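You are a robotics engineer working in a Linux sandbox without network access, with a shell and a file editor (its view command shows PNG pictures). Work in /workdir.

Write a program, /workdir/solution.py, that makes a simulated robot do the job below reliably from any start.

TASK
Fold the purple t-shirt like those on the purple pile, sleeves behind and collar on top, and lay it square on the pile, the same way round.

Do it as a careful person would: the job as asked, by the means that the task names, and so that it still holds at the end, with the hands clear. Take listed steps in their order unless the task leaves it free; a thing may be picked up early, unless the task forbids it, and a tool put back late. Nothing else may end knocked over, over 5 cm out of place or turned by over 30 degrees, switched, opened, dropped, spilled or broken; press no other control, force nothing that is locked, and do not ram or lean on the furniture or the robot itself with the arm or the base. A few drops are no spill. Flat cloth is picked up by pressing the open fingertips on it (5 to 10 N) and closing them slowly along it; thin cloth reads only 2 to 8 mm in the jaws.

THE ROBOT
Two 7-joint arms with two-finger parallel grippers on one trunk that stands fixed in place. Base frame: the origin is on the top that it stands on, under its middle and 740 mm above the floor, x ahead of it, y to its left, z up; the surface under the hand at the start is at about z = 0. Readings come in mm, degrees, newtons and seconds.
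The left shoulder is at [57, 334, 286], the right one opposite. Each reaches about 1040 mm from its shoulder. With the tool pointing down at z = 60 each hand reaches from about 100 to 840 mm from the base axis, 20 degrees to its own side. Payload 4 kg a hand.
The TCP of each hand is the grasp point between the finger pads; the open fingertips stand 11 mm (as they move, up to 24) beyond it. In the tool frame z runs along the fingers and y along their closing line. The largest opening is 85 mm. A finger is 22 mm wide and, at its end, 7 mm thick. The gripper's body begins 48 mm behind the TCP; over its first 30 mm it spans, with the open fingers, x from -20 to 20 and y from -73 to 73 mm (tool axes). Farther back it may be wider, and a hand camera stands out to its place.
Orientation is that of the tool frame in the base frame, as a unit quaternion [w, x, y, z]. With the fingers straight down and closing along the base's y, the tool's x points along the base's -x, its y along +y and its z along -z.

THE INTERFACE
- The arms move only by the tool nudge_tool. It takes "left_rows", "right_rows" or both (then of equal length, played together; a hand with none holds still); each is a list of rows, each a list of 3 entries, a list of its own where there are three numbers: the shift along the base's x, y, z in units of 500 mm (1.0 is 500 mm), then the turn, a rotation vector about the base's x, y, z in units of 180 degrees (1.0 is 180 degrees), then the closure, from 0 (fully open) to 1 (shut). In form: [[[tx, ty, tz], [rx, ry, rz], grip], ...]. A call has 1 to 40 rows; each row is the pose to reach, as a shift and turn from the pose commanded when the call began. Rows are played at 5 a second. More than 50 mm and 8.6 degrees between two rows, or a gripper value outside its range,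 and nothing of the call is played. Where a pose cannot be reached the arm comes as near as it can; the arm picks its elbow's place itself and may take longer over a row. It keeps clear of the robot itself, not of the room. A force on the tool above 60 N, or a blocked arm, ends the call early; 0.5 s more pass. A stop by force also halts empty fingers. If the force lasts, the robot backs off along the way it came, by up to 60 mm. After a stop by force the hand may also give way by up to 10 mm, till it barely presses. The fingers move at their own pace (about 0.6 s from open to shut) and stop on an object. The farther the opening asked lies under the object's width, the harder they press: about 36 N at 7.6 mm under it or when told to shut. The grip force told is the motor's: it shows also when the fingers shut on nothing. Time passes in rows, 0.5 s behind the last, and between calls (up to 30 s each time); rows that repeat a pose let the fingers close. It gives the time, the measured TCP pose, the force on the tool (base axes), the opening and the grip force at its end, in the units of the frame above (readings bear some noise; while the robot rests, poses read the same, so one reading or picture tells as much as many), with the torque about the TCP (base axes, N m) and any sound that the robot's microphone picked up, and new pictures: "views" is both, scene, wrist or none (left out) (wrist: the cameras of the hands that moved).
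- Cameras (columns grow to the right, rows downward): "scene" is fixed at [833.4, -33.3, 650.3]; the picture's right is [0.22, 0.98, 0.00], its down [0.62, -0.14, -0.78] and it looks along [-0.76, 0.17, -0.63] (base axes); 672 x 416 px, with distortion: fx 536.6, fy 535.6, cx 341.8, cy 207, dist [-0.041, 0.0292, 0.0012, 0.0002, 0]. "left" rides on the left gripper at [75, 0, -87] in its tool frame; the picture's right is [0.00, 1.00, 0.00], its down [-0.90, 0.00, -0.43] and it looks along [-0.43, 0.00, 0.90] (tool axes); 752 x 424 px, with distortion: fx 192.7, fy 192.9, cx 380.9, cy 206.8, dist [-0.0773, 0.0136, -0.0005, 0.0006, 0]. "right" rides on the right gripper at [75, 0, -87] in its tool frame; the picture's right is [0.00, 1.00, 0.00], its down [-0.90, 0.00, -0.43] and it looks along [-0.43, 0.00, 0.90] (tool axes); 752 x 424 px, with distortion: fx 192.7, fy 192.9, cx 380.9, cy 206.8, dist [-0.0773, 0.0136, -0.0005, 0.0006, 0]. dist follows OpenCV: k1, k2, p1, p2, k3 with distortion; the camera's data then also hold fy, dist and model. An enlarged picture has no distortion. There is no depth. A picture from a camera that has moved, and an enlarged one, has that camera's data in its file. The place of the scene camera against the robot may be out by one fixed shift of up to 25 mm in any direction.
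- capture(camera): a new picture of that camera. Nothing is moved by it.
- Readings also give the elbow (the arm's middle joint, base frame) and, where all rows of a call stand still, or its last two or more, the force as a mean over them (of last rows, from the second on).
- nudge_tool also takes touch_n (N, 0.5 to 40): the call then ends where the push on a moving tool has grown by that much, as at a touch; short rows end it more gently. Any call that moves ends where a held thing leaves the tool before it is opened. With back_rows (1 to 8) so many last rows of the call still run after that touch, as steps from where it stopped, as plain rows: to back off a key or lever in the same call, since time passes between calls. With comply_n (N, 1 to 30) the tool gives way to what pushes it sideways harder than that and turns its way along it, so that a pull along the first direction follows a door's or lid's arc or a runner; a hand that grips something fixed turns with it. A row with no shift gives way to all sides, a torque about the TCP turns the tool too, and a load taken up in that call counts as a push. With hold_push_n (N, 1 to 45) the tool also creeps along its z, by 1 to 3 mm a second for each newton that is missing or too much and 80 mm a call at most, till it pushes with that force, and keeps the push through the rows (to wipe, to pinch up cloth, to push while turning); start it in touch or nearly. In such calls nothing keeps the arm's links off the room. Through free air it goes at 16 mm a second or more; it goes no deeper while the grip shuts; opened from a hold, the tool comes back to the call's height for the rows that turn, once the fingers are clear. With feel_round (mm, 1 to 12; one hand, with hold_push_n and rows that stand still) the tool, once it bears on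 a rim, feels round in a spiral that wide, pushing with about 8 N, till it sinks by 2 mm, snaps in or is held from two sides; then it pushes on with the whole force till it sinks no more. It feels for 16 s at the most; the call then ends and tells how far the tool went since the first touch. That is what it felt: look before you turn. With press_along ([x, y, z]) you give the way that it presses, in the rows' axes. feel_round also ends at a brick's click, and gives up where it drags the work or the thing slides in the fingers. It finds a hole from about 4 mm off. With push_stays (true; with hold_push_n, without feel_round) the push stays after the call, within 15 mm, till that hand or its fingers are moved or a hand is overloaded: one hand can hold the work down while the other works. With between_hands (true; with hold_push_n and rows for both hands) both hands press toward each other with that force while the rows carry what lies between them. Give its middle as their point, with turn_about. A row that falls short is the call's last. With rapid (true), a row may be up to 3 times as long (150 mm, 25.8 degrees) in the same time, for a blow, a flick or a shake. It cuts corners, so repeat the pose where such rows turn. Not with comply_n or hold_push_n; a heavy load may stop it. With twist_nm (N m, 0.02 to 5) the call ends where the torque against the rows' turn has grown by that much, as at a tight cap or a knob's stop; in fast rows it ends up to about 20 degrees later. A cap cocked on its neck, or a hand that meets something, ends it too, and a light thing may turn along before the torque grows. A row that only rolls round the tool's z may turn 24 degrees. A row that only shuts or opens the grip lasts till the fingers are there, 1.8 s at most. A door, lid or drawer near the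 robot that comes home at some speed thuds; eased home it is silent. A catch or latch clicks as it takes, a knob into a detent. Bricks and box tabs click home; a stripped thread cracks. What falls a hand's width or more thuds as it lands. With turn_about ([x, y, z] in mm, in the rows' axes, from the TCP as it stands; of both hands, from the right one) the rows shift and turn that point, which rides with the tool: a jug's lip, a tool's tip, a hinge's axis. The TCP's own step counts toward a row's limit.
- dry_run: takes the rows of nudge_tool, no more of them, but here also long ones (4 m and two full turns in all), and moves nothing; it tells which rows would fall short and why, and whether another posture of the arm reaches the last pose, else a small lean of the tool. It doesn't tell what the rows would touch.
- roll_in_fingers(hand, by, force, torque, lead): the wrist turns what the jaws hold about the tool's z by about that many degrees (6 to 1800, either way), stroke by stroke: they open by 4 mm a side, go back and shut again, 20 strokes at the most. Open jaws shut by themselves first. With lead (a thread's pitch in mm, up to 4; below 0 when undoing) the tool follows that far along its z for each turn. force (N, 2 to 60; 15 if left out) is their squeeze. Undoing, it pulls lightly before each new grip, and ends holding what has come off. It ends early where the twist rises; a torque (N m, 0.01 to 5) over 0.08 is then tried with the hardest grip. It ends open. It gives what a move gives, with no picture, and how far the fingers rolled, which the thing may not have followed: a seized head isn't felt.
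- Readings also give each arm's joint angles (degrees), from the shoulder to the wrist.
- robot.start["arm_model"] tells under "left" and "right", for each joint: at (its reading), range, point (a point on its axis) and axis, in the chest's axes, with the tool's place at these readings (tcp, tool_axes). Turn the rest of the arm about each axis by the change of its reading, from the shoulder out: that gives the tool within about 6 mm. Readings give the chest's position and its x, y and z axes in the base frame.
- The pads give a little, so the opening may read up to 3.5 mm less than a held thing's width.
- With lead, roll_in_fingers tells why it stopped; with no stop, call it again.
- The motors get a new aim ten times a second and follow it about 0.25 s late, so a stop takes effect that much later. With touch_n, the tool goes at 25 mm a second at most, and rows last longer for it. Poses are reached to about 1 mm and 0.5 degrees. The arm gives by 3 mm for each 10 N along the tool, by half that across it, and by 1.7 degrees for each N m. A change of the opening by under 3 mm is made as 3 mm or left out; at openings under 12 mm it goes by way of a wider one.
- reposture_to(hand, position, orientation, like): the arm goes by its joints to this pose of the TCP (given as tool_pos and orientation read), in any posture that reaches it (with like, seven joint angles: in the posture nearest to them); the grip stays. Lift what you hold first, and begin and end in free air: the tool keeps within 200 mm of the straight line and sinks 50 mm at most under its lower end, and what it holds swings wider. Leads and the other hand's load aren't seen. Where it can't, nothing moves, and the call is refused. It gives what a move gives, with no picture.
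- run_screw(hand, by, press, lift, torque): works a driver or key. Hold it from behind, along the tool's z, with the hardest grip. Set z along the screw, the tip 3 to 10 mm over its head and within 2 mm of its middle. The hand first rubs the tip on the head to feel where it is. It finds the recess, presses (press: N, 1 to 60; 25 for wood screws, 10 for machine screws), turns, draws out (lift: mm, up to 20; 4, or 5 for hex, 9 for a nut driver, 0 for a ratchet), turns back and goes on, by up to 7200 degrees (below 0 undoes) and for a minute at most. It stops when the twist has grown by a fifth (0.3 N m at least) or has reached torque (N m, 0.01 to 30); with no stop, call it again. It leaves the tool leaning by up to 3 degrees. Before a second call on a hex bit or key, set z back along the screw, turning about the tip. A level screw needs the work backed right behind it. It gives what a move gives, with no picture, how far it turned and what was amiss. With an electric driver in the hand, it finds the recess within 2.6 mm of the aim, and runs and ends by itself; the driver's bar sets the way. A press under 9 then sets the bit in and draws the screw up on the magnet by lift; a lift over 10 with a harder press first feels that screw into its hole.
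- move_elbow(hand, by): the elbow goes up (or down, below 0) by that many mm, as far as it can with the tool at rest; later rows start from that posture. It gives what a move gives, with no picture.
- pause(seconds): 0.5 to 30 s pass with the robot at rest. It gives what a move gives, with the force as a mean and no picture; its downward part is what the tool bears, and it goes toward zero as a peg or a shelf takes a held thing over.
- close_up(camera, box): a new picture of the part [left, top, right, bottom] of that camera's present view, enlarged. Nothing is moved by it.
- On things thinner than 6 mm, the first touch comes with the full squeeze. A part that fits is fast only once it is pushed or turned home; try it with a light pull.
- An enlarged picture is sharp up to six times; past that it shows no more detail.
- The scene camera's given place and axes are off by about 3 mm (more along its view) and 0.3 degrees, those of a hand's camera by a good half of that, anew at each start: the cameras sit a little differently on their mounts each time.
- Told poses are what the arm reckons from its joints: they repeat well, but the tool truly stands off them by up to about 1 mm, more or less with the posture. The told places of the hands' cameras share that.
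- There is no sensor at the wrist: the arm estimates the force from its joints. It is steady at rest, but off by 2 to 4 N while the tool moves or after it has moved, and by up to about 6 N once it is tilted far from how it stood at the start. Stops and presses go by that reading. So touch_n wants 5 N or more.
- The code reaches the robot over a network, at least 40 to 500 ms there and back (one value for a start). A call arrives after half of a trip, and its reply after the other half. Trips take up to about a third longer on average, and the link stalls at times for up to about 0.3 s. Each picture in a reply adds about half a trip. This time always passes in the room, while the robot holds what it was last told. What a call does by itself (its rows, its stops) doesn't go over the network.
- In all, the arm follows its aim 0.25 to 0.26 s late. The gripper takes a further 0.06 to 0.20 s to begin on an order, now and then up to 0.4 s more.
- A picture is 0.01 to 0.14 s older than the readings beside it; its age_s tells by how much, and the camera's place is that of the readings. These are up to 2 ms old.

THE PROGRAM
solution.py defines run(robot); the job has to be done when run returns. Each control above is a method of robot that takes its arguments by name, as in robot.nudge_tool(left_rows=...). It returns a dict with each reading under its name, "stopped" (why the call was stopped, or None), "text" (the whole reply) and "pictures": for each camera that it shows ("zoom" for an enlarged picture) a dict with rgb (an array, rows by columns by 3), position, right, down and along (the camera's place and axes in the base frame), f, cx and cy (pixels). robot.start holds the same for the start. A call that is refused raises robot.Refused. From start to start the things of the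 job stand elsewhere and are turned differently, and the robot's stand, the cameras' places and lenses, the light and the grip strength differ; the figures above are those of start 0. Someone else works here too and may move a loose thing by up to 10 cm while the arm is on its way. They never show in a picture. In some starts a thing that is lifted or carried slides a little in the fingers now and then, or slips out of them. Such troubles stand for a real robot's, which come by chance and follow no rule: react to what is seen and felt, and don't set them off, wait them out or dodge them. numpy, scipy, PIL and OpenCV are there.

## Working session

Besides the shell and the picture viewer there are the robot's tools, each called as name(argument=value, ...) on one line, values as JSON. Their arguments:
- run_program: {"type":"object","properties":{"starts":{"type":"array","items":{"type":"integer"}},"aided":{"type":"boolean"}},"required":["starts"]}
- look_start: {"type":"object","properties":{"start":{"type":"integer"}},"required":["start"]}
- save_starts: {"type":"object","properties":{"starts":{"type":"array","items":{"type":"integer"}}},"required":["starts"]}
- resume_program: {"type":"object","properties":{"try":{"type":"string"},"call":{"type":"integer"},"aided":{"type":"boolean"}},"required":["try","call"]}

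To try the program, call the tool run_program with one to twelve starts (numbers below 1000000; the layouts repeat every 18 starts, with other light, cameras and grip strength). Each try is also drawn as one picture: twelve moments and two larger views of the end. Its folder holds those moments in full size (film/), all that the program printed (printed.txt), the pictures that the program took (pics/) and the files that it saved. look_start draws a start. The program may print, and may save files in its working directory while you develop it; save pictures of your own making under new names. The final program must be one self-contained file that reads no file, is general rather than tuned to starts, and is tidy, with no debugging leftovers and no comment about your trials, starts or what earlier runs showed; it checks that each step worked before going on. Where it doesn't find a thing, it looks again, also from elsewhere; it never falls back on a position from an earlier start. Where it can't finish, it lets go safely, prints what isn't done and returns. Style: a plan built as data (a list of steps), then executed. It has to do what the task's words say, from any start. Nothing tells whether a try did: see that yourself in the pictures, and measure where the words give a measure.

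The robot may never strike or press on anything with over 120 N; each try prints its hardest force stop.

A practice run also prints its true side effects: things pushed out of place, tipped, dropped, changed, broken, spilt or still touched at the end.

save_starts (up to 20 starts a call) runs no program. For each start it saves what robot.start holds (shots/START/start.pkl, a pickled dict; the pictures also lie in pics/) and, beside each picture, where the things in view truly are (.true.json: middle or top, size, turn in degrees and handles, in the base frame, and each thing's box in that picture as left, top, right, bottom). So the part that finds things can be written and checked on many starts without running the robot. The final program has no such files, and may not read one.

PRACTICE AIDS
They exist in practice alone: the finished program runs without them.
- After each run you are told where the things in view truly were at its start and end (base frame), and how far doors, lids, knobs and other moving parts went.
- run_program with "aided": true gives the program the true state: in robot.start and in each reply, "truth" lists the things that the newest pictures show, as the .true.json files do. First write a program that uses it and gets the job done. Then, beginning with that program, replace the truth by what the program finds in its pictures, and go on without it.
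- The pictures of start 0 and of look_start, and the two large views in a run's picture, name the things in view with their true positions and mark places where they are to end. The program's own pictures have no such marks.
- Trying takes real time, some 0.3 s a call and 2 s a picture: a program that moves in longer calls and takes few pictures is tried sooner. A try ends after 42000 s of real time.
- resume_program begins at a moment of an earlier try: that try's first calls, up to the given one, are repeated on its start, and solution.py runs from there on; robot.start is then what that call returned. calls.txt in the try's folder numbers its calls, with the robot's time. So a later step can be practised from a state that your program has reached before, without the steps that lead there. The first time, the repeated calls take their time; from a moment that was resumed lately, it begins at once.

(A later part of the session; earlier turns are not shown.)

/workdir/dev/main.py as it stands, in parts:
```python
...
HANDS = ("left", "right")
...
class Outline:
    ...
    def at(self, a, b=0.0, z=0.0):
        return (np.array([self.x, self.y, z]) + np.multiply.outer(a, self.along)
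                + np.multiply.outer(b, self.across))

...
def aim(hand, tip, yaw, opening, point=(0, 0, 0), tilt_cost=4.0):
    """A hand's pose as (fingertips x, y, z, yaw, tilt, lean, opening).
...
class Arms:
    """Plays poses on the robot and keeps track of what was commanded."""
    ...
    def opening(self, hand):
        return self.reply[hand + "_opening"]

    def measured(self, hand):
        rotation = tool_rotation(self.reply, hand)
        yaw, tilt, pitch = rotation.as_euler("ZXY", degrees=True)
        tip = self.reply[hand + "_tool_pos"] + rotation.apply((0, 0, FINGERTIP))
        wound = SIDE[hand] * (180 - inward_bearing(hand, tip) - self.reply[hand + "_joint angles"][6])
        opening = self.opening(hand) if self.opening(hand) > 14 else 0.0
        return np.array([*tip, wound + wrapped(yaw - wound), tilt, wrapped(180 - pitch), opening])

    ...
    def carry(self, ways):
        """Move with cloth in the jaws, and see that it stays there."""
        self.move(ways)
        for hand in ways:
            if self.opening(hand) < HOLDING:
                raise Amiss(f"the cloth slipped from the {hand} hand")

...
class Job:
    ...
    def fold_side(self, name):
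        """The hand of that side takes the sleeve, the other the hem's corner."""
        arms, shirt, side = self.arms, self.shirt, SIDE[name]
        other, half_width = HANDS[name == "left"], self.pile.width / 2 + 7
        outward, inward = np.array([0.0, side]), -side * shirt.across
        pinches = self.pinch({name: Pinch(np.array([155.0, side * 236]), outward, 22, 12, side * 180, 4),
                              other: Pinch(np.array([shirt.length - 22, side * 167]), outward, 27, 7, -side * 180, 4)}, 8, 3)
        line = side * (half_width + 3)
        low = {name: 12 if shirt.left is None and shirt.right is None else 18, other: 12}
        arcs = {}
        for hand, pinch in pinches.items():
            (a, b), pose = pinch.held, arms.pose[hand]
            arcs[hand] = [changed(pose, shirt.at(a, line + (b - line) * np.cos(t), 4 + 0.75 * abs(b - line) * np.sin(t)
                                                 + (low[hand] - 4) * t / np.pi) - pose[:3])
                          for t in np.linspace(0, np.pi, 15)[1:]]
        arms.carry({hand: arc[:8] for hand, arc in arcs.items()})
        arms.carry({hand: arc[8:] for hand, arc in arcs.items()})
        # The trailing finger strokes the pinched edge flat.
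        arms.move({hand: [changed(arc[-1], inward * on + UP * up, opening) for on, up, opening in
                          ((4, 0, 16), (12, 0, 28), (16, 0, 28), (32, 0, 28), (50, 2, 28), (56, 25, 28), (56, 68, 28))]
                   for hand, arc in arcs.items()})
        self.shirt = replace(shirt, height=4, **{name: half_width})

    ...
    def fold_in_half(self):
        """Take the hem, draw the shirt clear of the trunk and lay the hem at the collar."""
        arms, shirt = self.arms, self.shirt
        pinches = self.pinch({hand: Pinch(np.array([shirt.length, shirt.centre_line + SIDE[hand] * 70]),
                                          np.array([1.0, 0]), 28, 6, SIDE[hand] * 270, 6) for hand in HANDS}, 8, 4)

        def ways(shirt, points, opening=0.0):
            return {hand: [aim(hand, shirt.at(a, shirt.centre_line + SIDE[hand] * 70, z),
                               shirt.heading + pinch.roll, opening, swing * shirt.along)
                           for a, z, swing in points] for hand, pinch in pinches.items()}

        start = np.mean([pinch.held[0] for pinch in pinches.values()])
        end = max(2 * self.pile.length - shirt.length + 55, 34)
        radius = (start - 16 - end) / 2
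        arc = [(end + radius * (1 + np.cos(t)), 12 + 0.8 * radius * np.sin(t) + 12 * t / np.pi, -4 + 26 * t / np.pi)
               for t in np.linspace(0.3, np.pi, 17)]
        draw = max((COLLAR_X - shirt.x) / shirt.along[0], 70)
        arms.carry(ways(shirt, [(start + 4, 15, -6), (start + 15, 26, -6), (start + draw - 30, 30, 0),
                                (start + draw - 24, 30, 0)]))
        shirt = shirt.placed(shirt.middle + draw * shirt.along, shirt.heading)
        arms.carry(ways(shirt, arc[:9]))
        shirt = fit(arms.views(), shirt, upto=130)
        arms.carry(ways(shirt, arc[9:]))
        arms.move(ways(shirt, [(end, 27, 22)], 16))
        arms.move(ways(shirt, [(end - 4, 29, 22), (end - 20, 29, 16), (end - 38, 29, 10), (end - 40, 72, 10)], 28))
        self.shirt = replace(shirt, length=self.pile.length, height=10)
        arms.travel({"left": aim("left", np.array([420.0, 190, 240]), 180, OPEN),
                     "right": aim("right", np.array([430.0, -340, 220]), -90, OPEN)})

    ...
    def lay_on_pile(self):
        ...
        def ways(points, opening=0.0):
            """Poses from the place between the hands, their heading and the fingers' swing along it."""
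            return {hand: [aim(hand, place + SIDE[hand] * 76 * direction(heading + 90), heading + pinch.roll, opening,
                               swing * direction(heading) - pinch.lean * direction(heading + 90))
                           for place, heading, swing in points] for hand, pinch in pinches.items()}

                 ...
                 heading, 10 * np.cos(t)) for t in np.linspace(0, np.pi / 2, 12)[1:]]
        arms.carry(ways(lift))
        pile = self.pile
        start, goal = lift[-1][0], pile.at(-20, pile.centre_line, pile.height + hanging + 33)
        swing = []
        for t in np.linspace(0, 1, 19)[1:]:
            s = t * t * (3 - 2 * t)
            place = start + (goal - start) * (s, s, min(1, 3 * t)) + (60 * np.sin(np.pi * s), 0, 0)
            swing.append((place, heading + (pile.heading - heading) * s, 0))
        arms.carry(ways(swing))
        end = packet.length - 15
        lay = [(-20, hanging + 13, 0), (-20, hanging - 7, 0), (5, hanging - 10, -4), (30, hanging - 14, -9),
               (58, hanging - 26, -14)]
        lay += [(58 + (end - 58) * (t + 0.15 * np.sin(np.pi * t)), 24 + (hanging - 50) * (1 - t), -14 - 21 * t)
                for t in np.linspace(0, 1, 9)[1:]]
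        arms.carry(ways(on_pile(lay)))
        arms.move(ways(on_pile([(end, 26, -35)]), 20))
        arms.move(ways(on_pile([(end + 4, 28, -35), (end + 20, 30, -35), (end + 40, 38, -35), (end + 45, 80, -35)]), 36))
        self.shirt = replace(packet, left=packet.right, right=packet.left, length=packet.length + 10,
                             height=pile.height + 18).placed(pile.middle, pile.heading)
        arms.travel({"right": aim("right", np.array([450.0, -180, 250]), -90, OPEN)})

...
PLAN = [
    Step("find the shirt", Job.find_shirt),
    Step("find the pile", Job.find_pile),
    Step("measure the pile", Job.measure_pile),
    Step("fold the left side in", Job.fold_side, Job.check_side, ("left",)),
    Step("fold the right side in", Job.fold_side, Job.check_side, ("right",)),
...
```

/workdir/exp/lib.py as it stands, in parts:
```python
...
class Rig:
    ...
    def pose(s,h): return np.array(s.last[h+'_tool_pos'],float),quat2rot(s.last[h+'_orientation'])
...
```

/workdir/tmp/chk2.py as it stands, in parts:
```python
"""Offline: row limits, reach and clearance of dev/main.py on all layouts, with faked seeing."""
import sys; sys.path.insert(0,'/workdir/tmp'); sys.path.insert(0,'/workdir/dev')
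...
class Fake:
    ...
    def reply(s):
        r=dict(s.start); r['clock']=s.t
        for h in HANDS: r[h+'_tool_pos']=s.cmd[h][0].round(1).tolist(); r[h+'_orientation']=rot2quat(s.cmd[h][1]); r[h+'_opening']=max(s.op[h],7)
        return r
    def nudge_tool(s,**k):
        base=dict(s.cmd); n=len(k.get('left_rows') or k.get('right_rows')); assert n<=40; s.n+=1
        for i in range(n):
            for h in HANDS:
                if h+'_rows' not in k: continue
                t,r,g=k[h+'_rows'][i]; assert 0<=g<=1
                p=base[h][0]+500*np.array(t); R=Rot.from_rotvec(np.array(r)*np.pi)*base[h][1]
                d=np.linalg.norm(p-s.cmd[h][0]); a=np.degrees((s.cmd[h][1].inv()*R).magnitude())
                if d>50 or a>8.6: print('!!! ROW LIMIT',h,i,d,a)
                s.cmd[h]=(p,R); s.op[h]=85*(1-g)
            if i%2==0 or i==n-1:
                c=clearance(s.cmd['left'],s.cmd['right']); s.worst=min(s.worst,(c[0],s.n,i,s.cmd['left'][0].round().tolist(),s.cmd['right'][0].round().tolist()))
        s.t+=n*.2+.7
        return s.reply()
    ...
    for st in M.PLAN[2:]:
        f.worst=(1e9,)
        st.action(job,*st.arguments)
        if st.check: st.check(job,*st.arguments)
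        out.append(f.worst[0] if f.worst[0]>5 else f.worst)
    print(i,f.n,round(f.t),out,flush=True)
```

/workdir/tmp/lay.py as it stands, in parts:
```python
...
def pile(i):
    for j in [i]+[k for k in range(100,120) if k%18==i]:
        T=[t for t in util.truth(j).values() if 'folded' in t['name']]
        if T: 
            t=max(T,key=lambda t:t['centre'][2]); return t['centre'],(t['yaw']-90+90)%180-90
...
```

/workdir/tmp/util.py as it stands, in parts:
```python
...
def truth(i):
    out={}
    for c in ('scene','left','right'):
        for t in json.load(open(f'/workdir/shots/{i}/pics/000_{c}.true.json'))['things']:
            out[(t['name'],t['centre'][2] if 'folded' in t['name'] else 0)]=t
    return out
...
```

```bash
cd /workdir && cat tmp/clear.py tmp/kin.py tmp/lay.py tmp/util.py tmp/ov.py tmp/fin.py tmp/mont.py; nproc; free -g
```

```text
from kin import *
def segd(p1,q1,p2,q2):
    "vectorised over leading dims by sampling"
    t=np.linspace(0,1,9)[:,None]
    A=p1[...,None,:]+(q1-p1)[...,None,:]*t
    d=q2-p2; w=A-p2[...,None,:]
    s=np.clip((w*d[...,None,:]).sum(-1)/np.maximum((d*d).sum(-1),1e-9)[...,None],0,1)
    return np.linalg.norm(w-s[...,None]*d[...,None,:],axis=-1).min(-1)
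def arm(h,p,R):
    "capsules for each swivel (deg, + is outward)"
    sg=1 if h=='left' else -1
    S=V(60,330*sg,286); z=R.apply([0,0,1]); W=p-309.5*z; D=np.linalg.norm(W-S)
    if D>732 or D<246: return None
    n=(W-S)/D; a=(420.8**2-314.4**2+D*D)/(2*D); r=np.sqrt(420.8**2-a*a)
    up=V(0,0,1)-n*n[2]; up/=np.linalg.norm(up); side=np.cross(up,n)*sg
    sw=np.arange(-90,91,15); E=S+a*n+r*(np.cos(np.radians(sw))[:,None]*up+np.sin(np.radians(sw))[:,None]*side)
    f=(W-E)/314.4; q6=np.degrees(np.arccos(f@z)); ok=(q6<115)&(E[:,2]>150)
    if not ok.any(): return None
    E=E[ok]; k=len(E); T=lambda x:np.tile(x,(k,1)); x=R.apply([1,0,0]); y=R.apply([0,1,0])
    caps=[(T(S-V(0,0,286)),T(S),50),(T(S),E,50),(E,T(W),45),(T(W),T(p-90*z),42),(T(p-90*z),T(p),25),(T(p-95*z+75*x-20*y),T(p-95*z+75*x+20*y),22),(T(p-160*z+55*x-30*y),T(p-160*z+55*x+30*y),18)]
    return sw[ok],caps
def clearance(L,Rr,full=False):
    a=arm('left',*L); b=arm('right',*Rr)
    if a is None or b is None: return (-999 if a is None else -998),0,0
    C=np.full((len(a[0]),len(b[0])),1e9)
    for p1,q1,r1 in a[1]:
        for p2,q2,r2 in b[1]:
            C=np.minimum(C,segd(p1[:,None]+0*p2[None],q1[:,None]+0*p2[None],p2[None]+0*p1[:,None],q2[None]+0*p1[:,None])-r1-r2)
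    for k,(sw,caps) in enumerate((a,b)):
        c=np.full(len(sw),1e9)
        for p1,q1,r1 in caps[1:]: c=np.minimum(c,segd(p1,q1,0*p1,0*p1+V(0,0,900))-r1-25)
        for p1,q1,r1 in caps[3:]:
            c=np.minimum(c,segd(p1,q1,caps[0][0],caps[0][1])-r1-50)
        C=np.minimum(C,c[:,None] if k==0 else c[None])
    sc=np.minimum(C,80)-0.02*(abs(a[0]-20)[:,None]+abs(b[0]-20)[None])
    i,j=np.unravel_index(sc.argmax(),C.shape)
    return int(C[i,j]),int(a[0][i]),int(b[0][j])
if __name__=='__main__':
  for i in range(18):
    S,yaw=shirt_frame(list(truth(i).values())); out=[]
    for sg in (1,-1):
        own,opp=('left','right')[::sg]
        d={own:(S(22,155*sg,26),ori(yaw)),opp:(S(300,222*sg,26),ori(yaw))}
        out.append(clearance(d['left'],d['right']))
        d={own:(S(22,155*sg,26),ori(yaw)),opp:(S(300,222*sg,26),ori(yaw,180+yaw,15))}
        out.append(clearance(d['left'],d['right']))
        d={opp:(S(22,155*sg,26),ori(yaw,yaw,10)),own:(S(300,222*sg,26),ori(yaw,180+yaw,20))}
        out.append(clearance(d['left'],d['right']))
    print(i,round(yaw),out)
import sys; sys.path.insert(0,'/workdir/tmp'); sys.path.insert(0,'/workdir/exp')
from util import load,truth
from lib import *
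from scipy.optimize import least_squares
M=load(0)['arm_model']; CH=np.array([0,0,285.8])
def rodr(a,t):
    K=np.array([[0,-a[2],a[1]],[a[2],0,-a[0]],[-a[1],a[0],0]]); return np.eye(3)+np.sin(t)*K+(1-np.cos(t))*K@K
def fk(h,q):
    m=M[h]; R=np.eye(3); t=np.zeros(3); pts=[]; axs=[]
    for i in range(7):
        a=np.array(m['axis'][i]); a/=np.linalg.norm(a); p=np.array(m['point'][i])+CH
        pts.append(R@p+t); axs.append(R@a)
        Ri=rodr(a,np.radians(q[i]-m['at'][i]))
        t=R@(p-Ri@p)+t; R=R@Ri
    return R@(np.array(m['tcp'])+CH)+t, R@np.array(m['tool_axes']).T, np.array(pts), np.array(axs)
if __name__=='__main__':
    for h in ('left','right'):
        for i in (0,5,11):
            s=load(i); p,R,pts,_=fk(h,s[h+'_joint angles']); print(h,p.round(1),s[h+'_tool_pos'],pts[3].round(),s[h+'_elbow'])
        print(np.linalg.norm(pts[3]-pts[1]),np.linalg.norm(pts[5]-pts[3]),np.linalg.norm(p-pts[5]))
    for i in range(18):
        t=truth(i)
        if ('folded purple t-shirt',52) not in t: continue
        t=t[('folded purple t-shirt',52)]; c=np.array(t['centre'][:2]); a=np.radians(t['yaw']-90); u=np.array([np.cos(a),np.sin(a)]); v=np.array([-u[1],u[0]])
        out=[]
        for su,sv,h in ((1,-1,'right'),(-1,-1,'right'),(1,1,'left'),(-1,1,'left')):
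            P=c+su*u*105+sv*v*70; S=np.array([60,330 if h=='left' else -330]); out.append((P.round().tolist(),int(np.linalg.norm(P-S))))
        print(i,t['yaw']-90,out)
from clear import *
import util
def pile(i):
    for j in [i]+[k for k in range(100,120) if k%18==i]:
        T=[t for t in util.truth(j).values() if 'folded' in t['name']]
        if T: 
            t=max(T,key=lambda t:t['centre'][2]); return t['centre'],(t['yaw']-90+90)%180-90
if __name__=='__main__':
  for i in range(18):
    S,yaw=shirt_frame(list(truth(i).values())); c,py=pile(i); P=frame(c,py)
    out=[]
    for a,z in ((-135,275),(87,78),(125,95)):
        row=[]
        for left in (14,30,45):
            tip=P(a,-76,z); best=None
            for fw in range(-35 if a>0 else 0,60):
                R=tilted(py-90,P,fw,left)
                if np.linalg.norm(tip-333.5*R.apply([0,0,1])-V(60,-330,286))<718: best=fw; break
            row.append(best)
        out.append(row)
    print(i,'neck',S(455,0)[:2].round(),'hem',S(0,0)[:2].round(),'yaw',round(yaw),'pile',c,round(py),out)
import pickle, json, numpy as np, cv2
def load(i): return pickle.load(open(f'/workdir/shots/{i}/start.pkl','rb'))
def truth(i):
    out={}
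    for c in ('scene','left','right'):
        for t in json.load(open(f'/workdir/shots/{i}/pics/000_{c}.true.json'))['things']:
            out[(t['name'],t['centre'][2] if 'folded' in t['name'] else 0)]=t
    return out
def project(p,P):
    P=np.asarray(P,float); d=P-np.asarray(p['position'])
    z=d@np.asarray(p['along']); zz=np.maximum(z,1e-3)
    x=d@np.asarray(p['right'])/zz; y=d@np.asarray(p['down'])/zz
    k=p.get('dist'); r2=x*x+y*y
    if k is not None:
        k1,k2,p1,p2,k3=k
        g=1+k1*r2+k2*r2**2+k3*r2**3
        x,y=x*g+2*p1*x*y+p2*(r2+2*x*x), y*g+p1*(r2+2*y*y)+2*p2*x*y
    u=p['f']*x+p['cx']; v=p.get('fy',p['f'])*y+p['cy']
    bad=(z<1)|(r2>9)
    return np.where(bad,-1e4,u),np.where(bad,-1e4,v)
def ortho(p,z=0,x0=-100,x1=750,y0=-550,y1=750,s=1.0):
    xs=np.arange(x1,x0,-s); ys=np.arange(y1,y0,-s)
    X,Y=np.meshgrid(xs,ys,indexing='ij')
    u,v=project(p,np.stack([X,Y,np.full_like(X,z,dtype=float)],-1))
    return cv2.remap(p['rgb'],u.astype('f4'),v.astype('f4'),cv2.INTER_CUBIC)
def loadpic(path):
    p=json.load(open(path[:-4]+'.json')); p['rgb']=cv2.imread(path)[:,:,::-1].copy(); return p
import sys,pickle; sys.path.insert(0,'/workdir/dev'); sys.path.insert(0,'/workdir/tmp')
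import numpy as np, cv2
import main as M
from dataclasses import replace
def mk(entry,hiding=()):
    pics,r=entry; b=np.vstack([M.robot_balls(r),*hiding]); return [M.View(p,b) for p in pics]
def draw(views,o,ext=(-40,500,-300,300),s=1.0,tag='',which=None):
    a,b=np.meshgrid(np.arange(ext[0],ext[1],s),np.arange(ext[2],ext[3],s),indexing='ij'); P=o.at(a,b,o.height)
    im=np.zeros(a.shape+(3,))
    for v in (views[::-1] if which is None else [views[which]]):
        c=np.stack([v.sample(v.picture['rgb'][...,k].astype('f4'),P) for k in (2,1,0)],-1); im=np.where(np.isfinite(c),c,im)
    e=M.cloth(views,P); im=im.astype('u1').copy()
    m=(e>0).astype('u1'); edge=(cv2.dilate(m,np.ones((3,3)))>m)&(e<=0); im[edge]=(0,0,255)
    C=o.corners(); cv2.polylines(im,[(np.stack([C[:,1]-ext[2],C[:,0]-ext[0]],1)/s*16).astype('i4')],True,(0,255,0),1,cv2.LINE_AA,4)
    cv2.putText(im,tag,(5,18),0,0.55,(0,255,255),1); return im
def grid(ims,cols,out='/workdir/tmp/m.png'):
    H=max(i.shape[0] for i in ims); W=max(i.shape[1] for i in ims)
    ims=[np.pad(i,((0,H-i.shape[0]),(0,W-i.shape[1]),(0,0))) for i in ims]; ims+=[0*ims[0]]*(-len(ims)%cols)
    cv2.imwrite(out,np.vstack([np.hstack(ims[k:k+cols]) for k in range(0,len(ims),cols)]))
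if __name__=='__main__':
    ims=[]
    for s in (11,14,8):
        D=pickle.load(open(f'/workdir/runs/007_start{s}/views.pkl','rb')); v=mk(D[0])
        o=M.fit(v,M.search(v,M.Outline().placed(np.array([330.,0,0]),0),260,60),['length']); ims.append(draw(v,o,tag=str(s)))
        h=mk(D[3]); o2=M.fit(h,o); print(o,o2,M.agreement(h,o2)); ims.append(draw(h,o,tag='hover'))
        p=M.search(v,M.Outline(length=227,left=90,right=90,height=40).placed(o.middle,0),680,85,without=o); print(p.middle,p.heading)
        w=mk(D[2]); p=M.fit(w,M.search(w,replace(p,height=54),130,85,without=o),('length','left','right')); ims.append(draw(w,p,(-30,250,-150,150),0.52))
    grid(ims,3)
import sys; sys.path.insert(0,'/workdir/tmp')
from util import *
import runpy
L=runpy.run_path('/workdir/exp/lib.py')
def view(p,c,yaw,z,tag):
    F=L['frame'](c,yaw); im=L['ortho_in'](p,F,z,-160,160,-140,140,0.5)[:,:,::-1].copy()
    cv2.rectangle(im,(int((140-94.5)*2),int((160-114.5)*2)),(int((140+94.5)*2),int((160+114.5)*2)),(0,255,0),1)
    for k in range(0,640,20): cv2.line(im,(0,k),(6 if k%100!=20 else 14,k),(0,0,0),1)
    cv2.putText(im,tag,(5,18),0,0.55,(0,0,255),1); return im
P='/workdir/runs/005_start12/pics/'
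ims=[view(loadpic(P+'069_left.png'),(273,484),15,74,'final'),view(loadpic(P+'065_left.png'),(273,484),15,62,'pile'),]
for i in (110,):
    T=truth(i); t=max([t for t in T.values() if 'folded' in t['name']],key=lambda t:t['centre'][2])
    ims.append(view(load(i)['pictures']['left'],t['centre'],t['yaw']-90,62,str(i)))
a=np.hstack(ims)
b=np.hstack([view(loadpic(P+'044_left.png'),(392.7,-23.1),3.9,10,'packet'),view(loadpic(P+'052_left.png'),(466.5,4.5),-1.1,10,'turned'),view(loadpic(P+'037_left.png'),(392.7,-23.1),3.9,3,'mid arc')])
cv2.imwrite('/workdir/tmp/m.png',np.vstack([a,b]))
import sys,cv2,numpy as np
def mont(files,out,cols=2,w=752):
    ims=[]
    for f in files:
        im=cv2.imread(f) if isinstance(f,str) else f
        h=int(im.shape[0]*w/im.shape[1]); im=cv2.resize(im,(w,h),interpolation=cv2.INTER_CUBIC)
        if isinstance(f,str): cv2.putText(im,f.split('/')[-1],(5,18),0,0.55,(0,255,255),1)
        ims.append(im)
    rows=[]
    for a in range(0,len(ims),cols):
        r=ims[a:a+cols]; H=max(i.shape[0] for i in r)
        r=[np.pad(i,((0,H-i.shape[0]),(0,0),(0,0))) for i in r]+[np.zeros((H,w,3),'u1')]*(cols-len(r))
        rows.append(np.hstack(r))
    cv2.imwrite(out,np.vstack(rows))
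if __name__=='__main__':
    mont(sys.argv[3:],'/workdir/tmp/m.png',int(sys.argv[1]),int(sys.argv[2]))
2
               total        used        free      shared  buff/cache   available
Mem:               3           0           3           0           0           3
Swap:              0           0           0
```

```bash
cd /workdir && cp dev/main.py dev/main_v1.py && python - <<'E'
import re
s=open('dev/main.py').read()
old=s[s.index("        arcs = {}\n        for hand, pinch in pinches.items():\n            (a, b), pose"):s.index("        arms.carry({hand: arc[:8]")]
new='''        arcs = {}
        for hand, pinch in pinches.items():
            (a, b), yaw = pinch.held, arms.pose[hand][3]
            arcs[hand] = [aim(hand, shirt.at(a, line + (b - line) * np.cos(t), 4 + 0.75 * abs(b - line) * np.sin(t)
                                             + (low[hand] - 4) * t / np.pi), yaw, 0, pinch.tilt * inward, tilt_cost=20)
                          for t in np.linspace(0, np.pi, 15)[1:]]
'''
s=s.replace(old,new)
s=s.replace("shirt.length + 55, 34)","shirt.length + 49, 34)")
s=s.replace("swing.append((place, heading + (pile.heading - heading) * s, 0))","swing.append((place, heading + (pile.heading - heading) * s, -15 * s))")
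s=s.replace("""lay = [(-20, hanging + 13, 0), (-20, hanging - 7, 0), (5, hanging - 10, -4), (30, hanging - 14, -9),
               (58, hanging - 26, -14)]""","""lay = [(a, hanging + z, -15) for a, z in ((-20, 13), (-20, -7), (5, -10), (30, -14), (58, -26))]""")
s=s.replace("-14 - 21 * t)","-15 - 20 * t)")
open('dev/main.py','w').write(s)
c=open('tmp/clear.py').read()
c=c.replace("    return int(C[i,j]),int(a[0][i]),int(b[0][j])","    i0=abs(a[0]).argmin(); j0=abs(b[0]).argmin()\n    return int(C[i,j]),int(a[0][i]),int(b[0][j]),int(C[i0,j0])")
c=c.replace("else -998),0,0","else -998),0,0,-999")
open('tmp/clear.py','w').write(c)
c=open('tmp/chk2.py').read()
c=c.replace("s.worst=min(s.worst,(c[0],","s.w0=min(getattr(s,'w0',1e9),c[3]); s.worst=min(s.worst,(c[0],")
c=c.replace("f.worst=(1e9,)\n","f.worst=(1e9,); f.w0=1e9\n").replace("out.append(f.worst[0] if f.worst[0]>5 else f.worst)","out.append((f.worst[0] if f.worst[0]>5 else f.worst,f.w0))")
c=c.replace("import main as M","import importlib,os; M=importlib.import_module(os.environ.get('MOD','main'))")
open('tmp/chk2.py','w').write(c)
E
(MOD=main_v1 python tmp/chk2.py 4 8 13 14 9 17 11 1 > tmp/o1 &) ; python tmp/chk2.py 4 8 13 14 9 17 11 1 > tmp/o2; sleep 5; cat tmp/o1 tmp/o2
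```

```text
4 81 159 [(153, 153), (76, 11), (105, 79), (49, 49), (181, 181), (36, -26)]
8 81 157 [(184, 184), (12, -28), (110, 82), (49, 49), (208, 208), (44, 44)]
13 81 157 [(172, 172), (19, -21), (114, 93), (49, 49), (172, 172), (44, 44)]
14 81 161 [(116, 116), (133, 107), ((-27, 31, 2, [467.0, -173.0, 53.0], [238.0, -27.0, 88.0]), -62), (49, 49), (121, 121), (42, 39)]
9 81 158 [(184, 184), (119, 104), (11, -28), (49, 49), (193, 193), (44, 44)]
17 81 158 [(175, 175), (70, 16), (81, 60), (38, 38), (145, 145), (44, 44)]
11 81 156 [(184, 184), (72, 9), (80, 30), (38, 38), (208, 208), (44, 44)]
1 81 157 [(184, 184), (73, 16), (91, 67), (50, 50), (166, 166), (44, 44)]
4 81 159 [(153, 153), (81, 42), (110, 82), (49, 49), (181, 181), (44, 28)]
8 81 157 [(184, 184), (64, 46), (110, 82), (49, 49), (208, 208), (44, 44)]
13 81 157 [(172, 172), (62, 31), (123, 120), (49, 49), (172, 172), (44, 44)]
14 81 162 [(116, 116), (133, 107), (30, 18), (49, 49), (121, 121), (44, 44)]
9 81 158 [(184, 184), (125, 122), (58, 26), (49, 49), (193, 193), (44, 44)]
17 81 158 [(175, 175), (83, 25), (118, 111), (32, 32), (145, 145), (44, 44)]
11 81 156 [(184, 184), (86, 61), (80, 30), (32, 32), (208, 208), (44, 44)]
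1 81 157 [(184, 184), (88, 36), (117, 99), (50, 50), (166, 166), (44, 44)]
```

```bash
cd /workdir && cat > dev/log.py <<'E'


# ---- dev: log what is seen and felt
import pickle, time
run_plan = run
def run(robot):
    t0=time.time(); dump=[]; log=open('log.txt','w'); stage=['']
    def L(*a): print(round(time.time()-t0),*a,file=log,flush=True)
    def O(o): return None if o is None else ' '.join(f'{k}={v:.1f}' for k,v in vars(o).items() if v is not None)
    views0=Arms.views
    def views(s,hands=HANDS,hiding=()):
        v=views0(s,hands,hiding); L('  views',len(dump),list(hands))
        pickle.dump(([x.picture for x in v],{k:x for k,x in s.reply.items() if k!='pictures'},stage[0],vars(jobs[0].shirt) if jobs[0].shirt else None,vars(jobs[0].pile) if jobs[0].pile else None),open(f'v{len(dump):02d}.pkl','wb')); dump.append(0); return v
    Arms.views=views
    play0=Arms.play
    def play(s,ways,options):
        c=s.reply['clock']
        try: play0(s,ways,options)
        finally:
            r=s.reply; n=len(next(iter(ways.values())))
            L('  play',n,options or '','t',round(r['clock'],1),'late',round(r['clock']-c-.2*n,1),r['stopped'] or '',*[f"{h[0]} {np.round(w[-1]).astype(int).tolist()} err {np.round(s.measured(h)[:3]-w[-1][:3],1).tolist()} op {s.opening(h)} F {np.round(r[h+'_wrist_force']).astype(int).tolist()}" for h,w in ways.items()])
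    Arms.play=play
    jobs=[]; init0=Job.__init__
    def init(s,r): init0(s,r); jobs.append(s)
    Job.__init__=init
    def wrap(f):
        if f is None: return None
        def g(job,*a):
            stage[0]=f.__name__+str(a or ''); L(stage[0])
            try: return f(job,*a)
            except Exception as e: L('  EXC',repr(e)); raise
            finally: L('  => shirt',O(job.shirt),'| pile',O(job.pile))
        return g
    PLAN[:]=[replace(s,**{k:wrap(v) for k,v in vars(s).items() if callable(v)}) for s in PLAN]
    run_plan(robot)
    print('end',O(jobs[0].shirt),'real',round(time.time()-t0))
E
cat dev/main.py dev/log.py > solution.py; (python tmp/chk2.py 0 2 3 5 6 > tmp/o1 &) ; python tmp/chk2.py 7 10 12 15 16 > tmp/o2; sleep 5; cat tmp/o1 tmp/o2
```

```text
0 81 156 [(184, 184), (81, 42), (108, 79), (49, 49), (204, 204), (44, 44)]
2 81 157 [(184, 184), (115, 89), (81, 31), (49, 49), (208, 208), (44, 44)]
3 81 158 [(184, 184), (113, 98), (87, 50), (49, 49), (185, 185), (44, 44)]
5 81 158 [(156, 156), (81, 48), (80, 51), (50, 50), (178, 178), (27, -4)]
6 81 159 [(134, 134), (107, 79), (83, 56), (50, 50), (184, 184), (39, 39)]
7 81 157 [(184, 184), (121, 109), (81, 28), (50, 50), (208, 206), (44, 44)]
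10 81 157 [(184, 184), (88, 80), (100, 72), (49, 49), (202, 202), (44, 44)]
12 81 158 [(122, 122), (84, 44), (92, 66), (49, 49), (168, 168), (44, 44)]
15 81 157 [(184, 184), (106, 88), (90, 51), (49, 49), (208, 208), (44, 44)]
16 81 156 [(184, 184), (80, 55), (103, 74), (49, 49), (208, 208), (44, 44)]
```

```bash
cd /workdir && python - <<'E'
s=open('dev/log.py').read()
s=s.replace("    views0=Arms.views\n","""    truth=[None]; cap0=robot.capture
    class Spy:
        def __getattr__(s,k): return getattr(robot,k)
        def capture(s,**k):
            r=cap0(**k); truth.append(r.get('truth')); return r
    views0=Arms.views
""")
s=s.replace("if jobs[0].pile else None),open","if jobs[0].pile else None,truth[-len(v):]),open").replace("run_plan(robot)","run_plan(Spy())")
open('dev/log.py','w').write(s)
E
cat dev/main.py dev/log.py > solution.py; python -c "import solution"
```

```text
(no output)
```

run_program(starts=[32,22,26,31,27,35,29,23,18,20,33,34], aided=true)

```text
start 32: the program ran to its end; ended at 251 s after 102 calls; force stops 0; side effects: none; picture: runs/009_start32/film.png
truly, at the start (base frame, mm): purple t-shirt middle [294.0, -35.0, 2.0], its own corners (two of the hem, then the upper outer ends) [[569.0, 42.0, 2.0], [455.0, -271.0, 2.0], [100.0, -232.0, 3.0], [273.0, 242.0, 3.0]], the middle of its top edge [104.0, 35.0, 2.0], 100% lying open; folded purple t-shirt middle [269.0, 475.0, 52.0], turned 110.0 degrees; folded purple t-shirt middle [265.0, 470.0, 31.0], turned 111.0 degrees; folded purple t-shirt middle [268.0, 476.0, 10.0], turned 108.0 degrees
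truly, at the end (base frame, mm): purple t-shirt middle [293.0, 478.0, 75.0], its own corners (two of the hem, then the upper outer ends) [[221.0, 375.0, 72.0], [172.0, 491.0, 67.0], [285.0, 456.0, 67.0], [265.0, 497.0, 73.0]], the middle of its top edge [189.0, 438.0, 64.0], 28% lying open; folded purple t-shirt middle [269.0, 475.0, 52.0], turned 110.0 degrees; folded purple t-shirt middle [265.0, 470.0, 31.0], turned 111.0 degrees; folded purple t-shirt middle [268.0, 476.0, 10.0], turned 108.0 degrees
end x=167.6 y=439.7 heading=22.0 length=232.5 left=82.6 right=99.6 height=75.0 real 4382

start 22: the program ran to its end; ended at 174 s after 80 calls; force stops 0; side effects: none; picture: runs/009_start22/film.png
truly, at the start (base frame, mm): purple t-shirt middle [338.0, -5.0, 2.0], its own corners (two of the hem, then the upper outer ends) [[548.0, 188.0, 2.0], [587.0, -143.0, 2.0], [253.0, -269.0, 3.0], [194.0, 233.0, 3.0]], the middle of its top edge [137.0, -28.0, 2.0], 100% lying open; folded purple t-shirt middle [298.0, 510.0, 52.0], turned 79.0 degrees; folded purple t-shirt middle [292.0, 514.0, 31.0], turned 80.0 degrees; folded purple t-shirt middle [299.0, 518.0, 10.0], turned 78.0 degrees
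truly, at the end (base frame, mm): purple t-shirt middle [452.0, 11.0, 13.0], its own corners (two of the hem, then the upper outer ends) [[564.0, -23.0, 5.0], [569.0, 33.0, 3.0], [469.0, -33.0, 21.0], [418.0, 10.0, 12.0]], the middle of its top edge [560.0, 12.0, 2.0], 25% lying open
a move was stopped (stopped in row 2 (left hand): the held thing left the tool; the commanded pose is now the measured one). Not done: turn the packet round; lay it on the pile
end x=294.2 y=-18.2 heading=7.8 length=224.0 left=93.4 right=89.5 height=10.0 real 2926

start 26: the program ran to its end; ended at 188 s after 80 calls; force stops 0; side effects: none; picture: runs/009_start26/film.png
truly, at the start (base frame, mm): purple t-shirt middle [306.0, 45.0, 2.0], its own corners (two of the hem, then the upper outer ends) [[500.0, 254.0, 2.0], [566.0, -72.0, 2.0], [243.0, -225.0, 3.0], [143.0, 270.0, 3.0]], the middle of its top edge [107.0, 5.0, 2.0], 100% lying open; folded purple t-shirt middle [358.0, 525.0, 52.0], turned 111.0 degrees; folded purple t-shirt middle [355.0, 521.0, 31.0], turned 112.0 degrees; folded purple t-shirt middle [357.0, 526.0, 10.0], turned 109.0 degrees
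truly, at the end (base frame, mm): purple t-shirt middle [447.0, 10.0, 12.0], its own corners (two of the hem, then the upper outer ends) [[563.0, -20.0, 4.0], [560.0, 33.0, 3.0], [459.0, -53.0, 15.0], [446.0, 57.0, 9.0]], the middle of its top edge [555.0, 13.0, 2.0], 25% lying open
a move was stopped (stopped in row 2 (left hand): the held thing left the tool; the commanded pose is now the measured one). Not done: turn the packet round; lay it on the pile
end x=288.3 y=42.4 heading=11.1 length=225.2 left=94.9 right=87.6 height=10.0 real 3001

start 31: the program ran to its end; ended at 222 s after 102 calls; force stops 0; side effects: none; picture: runs/009_start31/film.png
truly, at the start (base frame, mm): purple t-shirt middle [284.0, -33.0, 2.0], its own corners (two of the hem, then the upper outer ends) [[469.0, 184.0, 2.0], [549.0, -140.0, 2.0], [233.0, -306.0, 3.0], [112.0, 184.0, 3.0]], the middle of its top edge [87.0, -82.0, 2.0], 100% lying open; folded purple t-shirt middle [325.0, 389.0, 52.0], turned 117.0 degrees; folded purple t-shirt middle [323.0, 386.0, 31.0], turned 118.0 degrees; folded purple t-shirt middle [325.0, 395.0, 10.0], turned 116.0 degrees
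truly, at the end (base frame, mm): purple t-shirt middle [360.0, 393.0, 75.0], its own corners (two of the hem, then the upper outer ends) [[299.0, 301.0, 71.0], [223.0, 396.0, 67.0], [379.0, 360.0, 71.0], [406.0, 384.0, 79.0]], the middle of its top edge [249.0, 350.0, 64.0], 27% lying open; folded purple t-shirt middle [325.0, 389.0, 52.0], turned 117.0 degrees; folded purple t-shirt middle [323.0, 386.0, 31.0], turned 118.0 degrees; folded purple t-shirt middle [325.0, 395.0, 10.0], turned 116.0 degrees
end x=227.5 y=345.9 heading=32.1 length=232.3 left=79.7 right=109.5 height=74.0 real 3980

start 27: the program ran to its end; ended at 235 s after 102 calls; force stops 0; side effects: none; picture: runs/009_start27/film.png
truly, at the start (base frame, mm): purple t-shirt middle [288.0, 33.0, 2.0], its own corners (two of the hem, then the upper outer ends) [[555.0, 133.0, 2.0], [468.0, -189.0, 2.0], [111.0, -181.0, 3.0], [243.0, 306.0, 3.0]], the middle of its top edge [92.0, 86.0, 2.0], 100% lying open; folded purple t-shirt middle [412.0, 443.0, 52.0], turned 110.0 degrees; folded purple t-shirt middle [409.0, 439.0, 31.0], turned 111.0 degrees; folded purple t-shirt middle [411.0, 444.0, 10.0], turned 109.0 degrees
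truly, at the end (base frame, mm): purple t-shirt middle [441.0, 451.0, 75.0], its own corners (two of the hem, then the upper outer ends) [[368.0, 354.0, 69.0], [332.0, 453.0, 69.0], [444.0, 391.0, 72.0], [389.0, 468.0, 76.0]], the middle of its top edge [335.0, 418.0, 64.0], 27% lying open; folded purple t-shirt middle [412.0, 443.0, 52.0], turned 110.0 degrees; folded purple t-shirt middle [409.0, 439.0, 31.0], turned 111.0 degrees
end x=315.2 y=407.1 heading=20.7 length=233.4 left=87.3 right=93.2 height=75.0 real 4359

start 35: the program ran to its end; ended at 171 s after 80 calls; force stops 0; side effects: none; picture: runs/009_start35/film.png
truly, at the start (base frame, mm): purple t-shirt middle [288.0, -73.0, 2.0], its own corners (two of the hem, then the upper outer ends) [[490.0, 128.0, 2.0], [543.0, -201.0, 2.0], [214.0, -340.0, 3.0], [135.0, 158.0, 3.0]], the middle of its top edge [88.0, -105.0, 2.0], 100% lying open; folded purple t-shirt middle [328.0, 382.0, 52.0], turned 118.0 degrees; folded purple t-shirt middle [326.0, 380.0, 31.0], turned 119.0 degrees; folded purple t-shirt middle [327.0, 388.0, 10.0], turned 117.0 degrees
truly, at the end (base frame, mm): purple t-shirt middle [450.0, 10.0, 12.0], its own corners (two of the hem, then the upper outer ends) [[569.0, -19.0, 6.0], [565.0, 42.0, 3.0], [462.0, -47.0, 15.0], [453.0, 59.0, 10.0]], the middle of its top edge [556.0, 10.0, 2.0], 26% lying open; folded purple t-shirt middle [326.0, 380.0, 31.0], turned 119.0 degrees; folded purple t-shirt middle [328.0, 382.0, 52.0], turned 118.0 degrees; folded purple t-shirt middle [327.0, 388.0, 10.0], turned 117.0 degrees
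a move was stopped (stopped in row 2 (left hand): the held thing left the tool; the commanded pose is now the measured one). Not done: turn the packet round; lay it on the pile
end x=283.9 y=-73.9 heading=11.4 length=223.2 left=91.8 right=89.5 height=10.0 real 2669

start 29: the program ran to its end; ended at 177 s after 80 calls; force stops 0; side effects: none; picture: runs/009_start29/film.png
truly, at the start (base frame, mm): purple t-shirt middle [355.0, 71.0, 2.0], its own corners (two of the hem, then the upper outer ends) [[592.0, 229.0, 2.0], [580.0, -103.0, 2.0], [232.0, -176.0, 3.0], [250.0, 328.0, 3.0]], the middle of its top edge [152.0, 79.0, 2.0], 100% lying open; folded purple t-shirt middle [387.0, 498.0, 52.0], turned 120.0 degrees; folded purple t-shirt middle [386.0, 495.0, 31.0], turned 121.0 degrees; folded purple t-shirt middle [387.0, 503.0, 10.0], turned 119.0 degrees
truly, at the end (base frame, mm): purple t-shirt middle [449.0, 15.0, 11.0], its own corners (two of the hem, then the upper outer ends) [[564.0, -10.0, 3.0], [567.0, 36.0, 6.0], [455.0, -29.0, 18.0], [457.0, 66.0, 10.0]], the middle of its top edge [555.0, 15.0, 2.0], 26% lying open
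a move was stopped (stopped in row 2 (left hand): the held thing left the tool; the commanded pose is now the measured one). Not done: turn the packet round; lay it on the pile
end x=286.0 y=91.6 heading=-4.3 length=223.7 left=94.3 right=86.5 height=10.0 real 2946

start 23: the program ran to its end; ended at 193 s after 80 calls; force stops 0; side effects: none; picture: runs/009_start23/film.png
truly, at the start (base frame, mm): purple t-shirt middle [368.0, -3.0, 2.0], its own corners (two of the hem, then the upper outer ends) [[597.0, 166.0, 2.0], [602.0, -166.0, 2.0], [256.0, -257.0, 3.0], [250.0, 248.0, 3.0]], the middle of its top edge [165.0, -6.0, 2.0], 100% lying open; folded purple t-shirt middle [313.0, 453.0, 52.0], turned 57.0 degrees; folded purple t-shirt middle [308.0, 448.0, 31.0], turned 58.0 degrees; folded purple t-shirt middle [316.0, 451.0, 10.0], turned 56.0 degrees
truly, at the end (base frame, mm): purple t-shirt middle [454.0, 8.0, 12.0], its own corners (two of the hem, then the upper outer ends) [[565.0, -24.0, 5.0], [558.0, 39.0, 5.0], [462.0, -46.0, 15.0], [458.0, 30.0, 16.0]], the middle of its top edge [563.0, 7.0, 2.0], 25% lying open
a move was stopped (stopped in row 2 (left hand): the held thing left the tool; the commanded pose is now the measured one). Not done: turn the packet round; lay it on the pile
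end x=290.3 y=0.6 heading=1.0 length=221.6 left=90.5 right=90.2 height=10.0 real 3101

start 18: the program ran to its end; ended at 238 s after 102 calls; force stops 0; side effects: none; picture: runs/009_start18/film.png
truly, at the start (base frame, mm): purple t-shirt middle [335.0, 17.0, 2.0], its own corners (two of the hem, then the upper outer ends) [[540.0, 216.0, 2.0], [588.0, -114.0, 2.0], [258.0, -249.0, 3.0], [184.0, 250.0, 3.0]], the middle of its top edge [134.0, -13.0, 2.0], 100% lying open; folded purple t-shirt middle [346.0, 442.0, 52.0], turned 79.0 degrees; folded purple t-shirt middle [341.0, 446.0, 31.0], turned 80.0 degrees; folded purple t-shirt middle [347.0, 449.0, 10.0], turned 77.0 degrees
truly, at the end (base frame, mm): purple t-shirt middle [381.0, 430.0, 75.0], its own corners (two of the hem, then the upper outer ends) [[264.0, 401.0, 70.0], [278.0, 503.0, 75.0], [351.0, 376.0, 72.0], [389.0, 438.0, 71.0]], the middle of its top edge [271.0, 447.0, 69.0], 27% lying open; folded purple t-shirt middle [346.0, 442.0, 52.0], turned 79.0 degrees; folded purple t-shirt middle [341.0, 446.0, 31.0], turned 80.0 degrees; folded purple t-shirt middle [347.0, 449.0, 10.0], turned 77.0 degrees
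end x=241.9 y=467.3 heading=-10.0 length=241.9 left=78.0 right=104.7 height=74.0 real 4413

start 20: the program ran to its end; ended at 242 s after 102 calls; force stops 0; side effects: none; picture: runs/009_start20/film.png
truly, at the start (base frame, mm): purple t-shirt middle [331.0, 44.0, 2.0], its own corners (two of the hem, then the upper outer ends) [[581.0, 181.0, 2.0], [540.0, -150.0, 2.0], [186.0, -193.0, 3.0], [248.0, 308.0, 3.0]], the middle of its top edge [130.0, 68.0, 2.0], 100% lying open; folded purple t-shirt middle [443.0, 449.0, 52.0], turned 93.0 degrees; folded purple t-shirt middle [435.0, 441.0, 31.0], turned 94.0 degrees; folded purple t-shirt middle [440.0, 449.0, 10.0], turned 91.0 degrees
truly, at the end (base frame, mm): purple t-shirt middle [477.0, 443.0, 75.0], its own corners (two of the hem, then the upper outer ends) [[373.0, 390.0, 75.0], [361.0, 474.0, 67.0], [455.0, 411.0, 74.0], [467.0, 476.0, 80.0]], the middle of its top edge [366.0, 437.0, 70.0], 26% lying open; folded purple t-shirt middle [443.0, 449.0, 52.0], turned 93.0 degrees; folded purple t-shirt middle [435.0, 441.0, 31.0], turned 94.0 degrees; folded purple t-shirt middle [440.0, 449.0, 10.0], turned 91.0 degrees
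end x=337.4 y=441.4 heading=4.6 length=233.6 left=89.0 right=91.5 height=74.0 real 4378

start 33: the program ran to its end; ended at 218 s after 102 calls; force stops 0; side effects: none; picture: runs/009_start33/film.png
truly, at the start (base frame, mm): purple t-shirt middle [303.0, 41.0, 2.0], its own corners (two of the hem, then the upper outer ends) [[539.0, 201.0, 2.0], [529.0, -132.0, 2.0], [181.0, -208.0, 3.0], [196.0, 297.0, 3.0]], the middle of its top edge [100.0, 47.0, 2.0], 100% lying open; folded purple t-shirt middle [435.0, 459.0, 52.0], turned 83.0 degrees; folded purple t-shirt middle [429.0, 460.0, 31.0], turned 84.0 degrees; folded purple t-shirt middle [435.0, 467.0, 10.0], turned 81.0 degrees
truly, at the end (base frame, mm): purple t-shirt middle [478.0, 447.0, 76.0], its own corners (two of the hem, then the upper outer ends) [[368.0, 412.0, 71.0], [364.0, 511.0, 69.0], [474.0, 413.0, 73.0], [496.0, 437.0, 72.0]], the middle of its top edge [365.0, 459.0, 66.0], 27% lying open; folded purple t-shirt middle [435.0, 459.0, 52.0], turned 83.0 degrees; folded purple t-shirt middle [429.0, 460.0, 31.0], turned 84.0 degrees
end x=327.8 y=465.6 heading=-5.6 length=240.2 left=90.2 right=89.9 height=77.0 real 3684

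start 34: the program ran to its end; ended at 258 s after 102 calls; force stops 0; side effects: none; picture: runs/009_start34/film.png
truly, at the start (base frame, mm): purple t-shirt middle [317.0, 29.0, 2.0], its own corners (two of the hem, then the upper outer ends) [[527.0, 222.0, 2.0], [566.0, -109.0, 2.0], [232.0, -235.0, 3.0], [173.0, 267.0, 3.0]], the middle of its top edge [116.0, 6.0, 2.0], 100% lying open; folded purple t-shirt middle [389.0, 459.0, 52.0], turned 99.0 degrees; folded purple t-shirt middle [383.0, 448.0, 31.0], turned 100.0 degrees; folded purple t-shirt middle [387.0, 455.0, 10.0], turned 97.0 degrees
truly, at the end (base frame, mm): purple t-shirt middle [422.0, 456.0, 75.0], its own corners (two of the hem, then the upper outer ends) [[335.0, 377.0, 68.0], [304.0, 480.0, 72.0], [416.0, 395.0, 71.0], [388.0, 478.0, 76.0]], the middle of its top edge [314.0, 425.0, 64.0], 26% lying open; folded purple t-shirt middle [389.0, 459.0, 52.0], turned 99.0 degrees
end x=285.9 y=433.6 heading=9.8 length=234.3 left=88.3 right=83.1 height=75.0 real 4433
```

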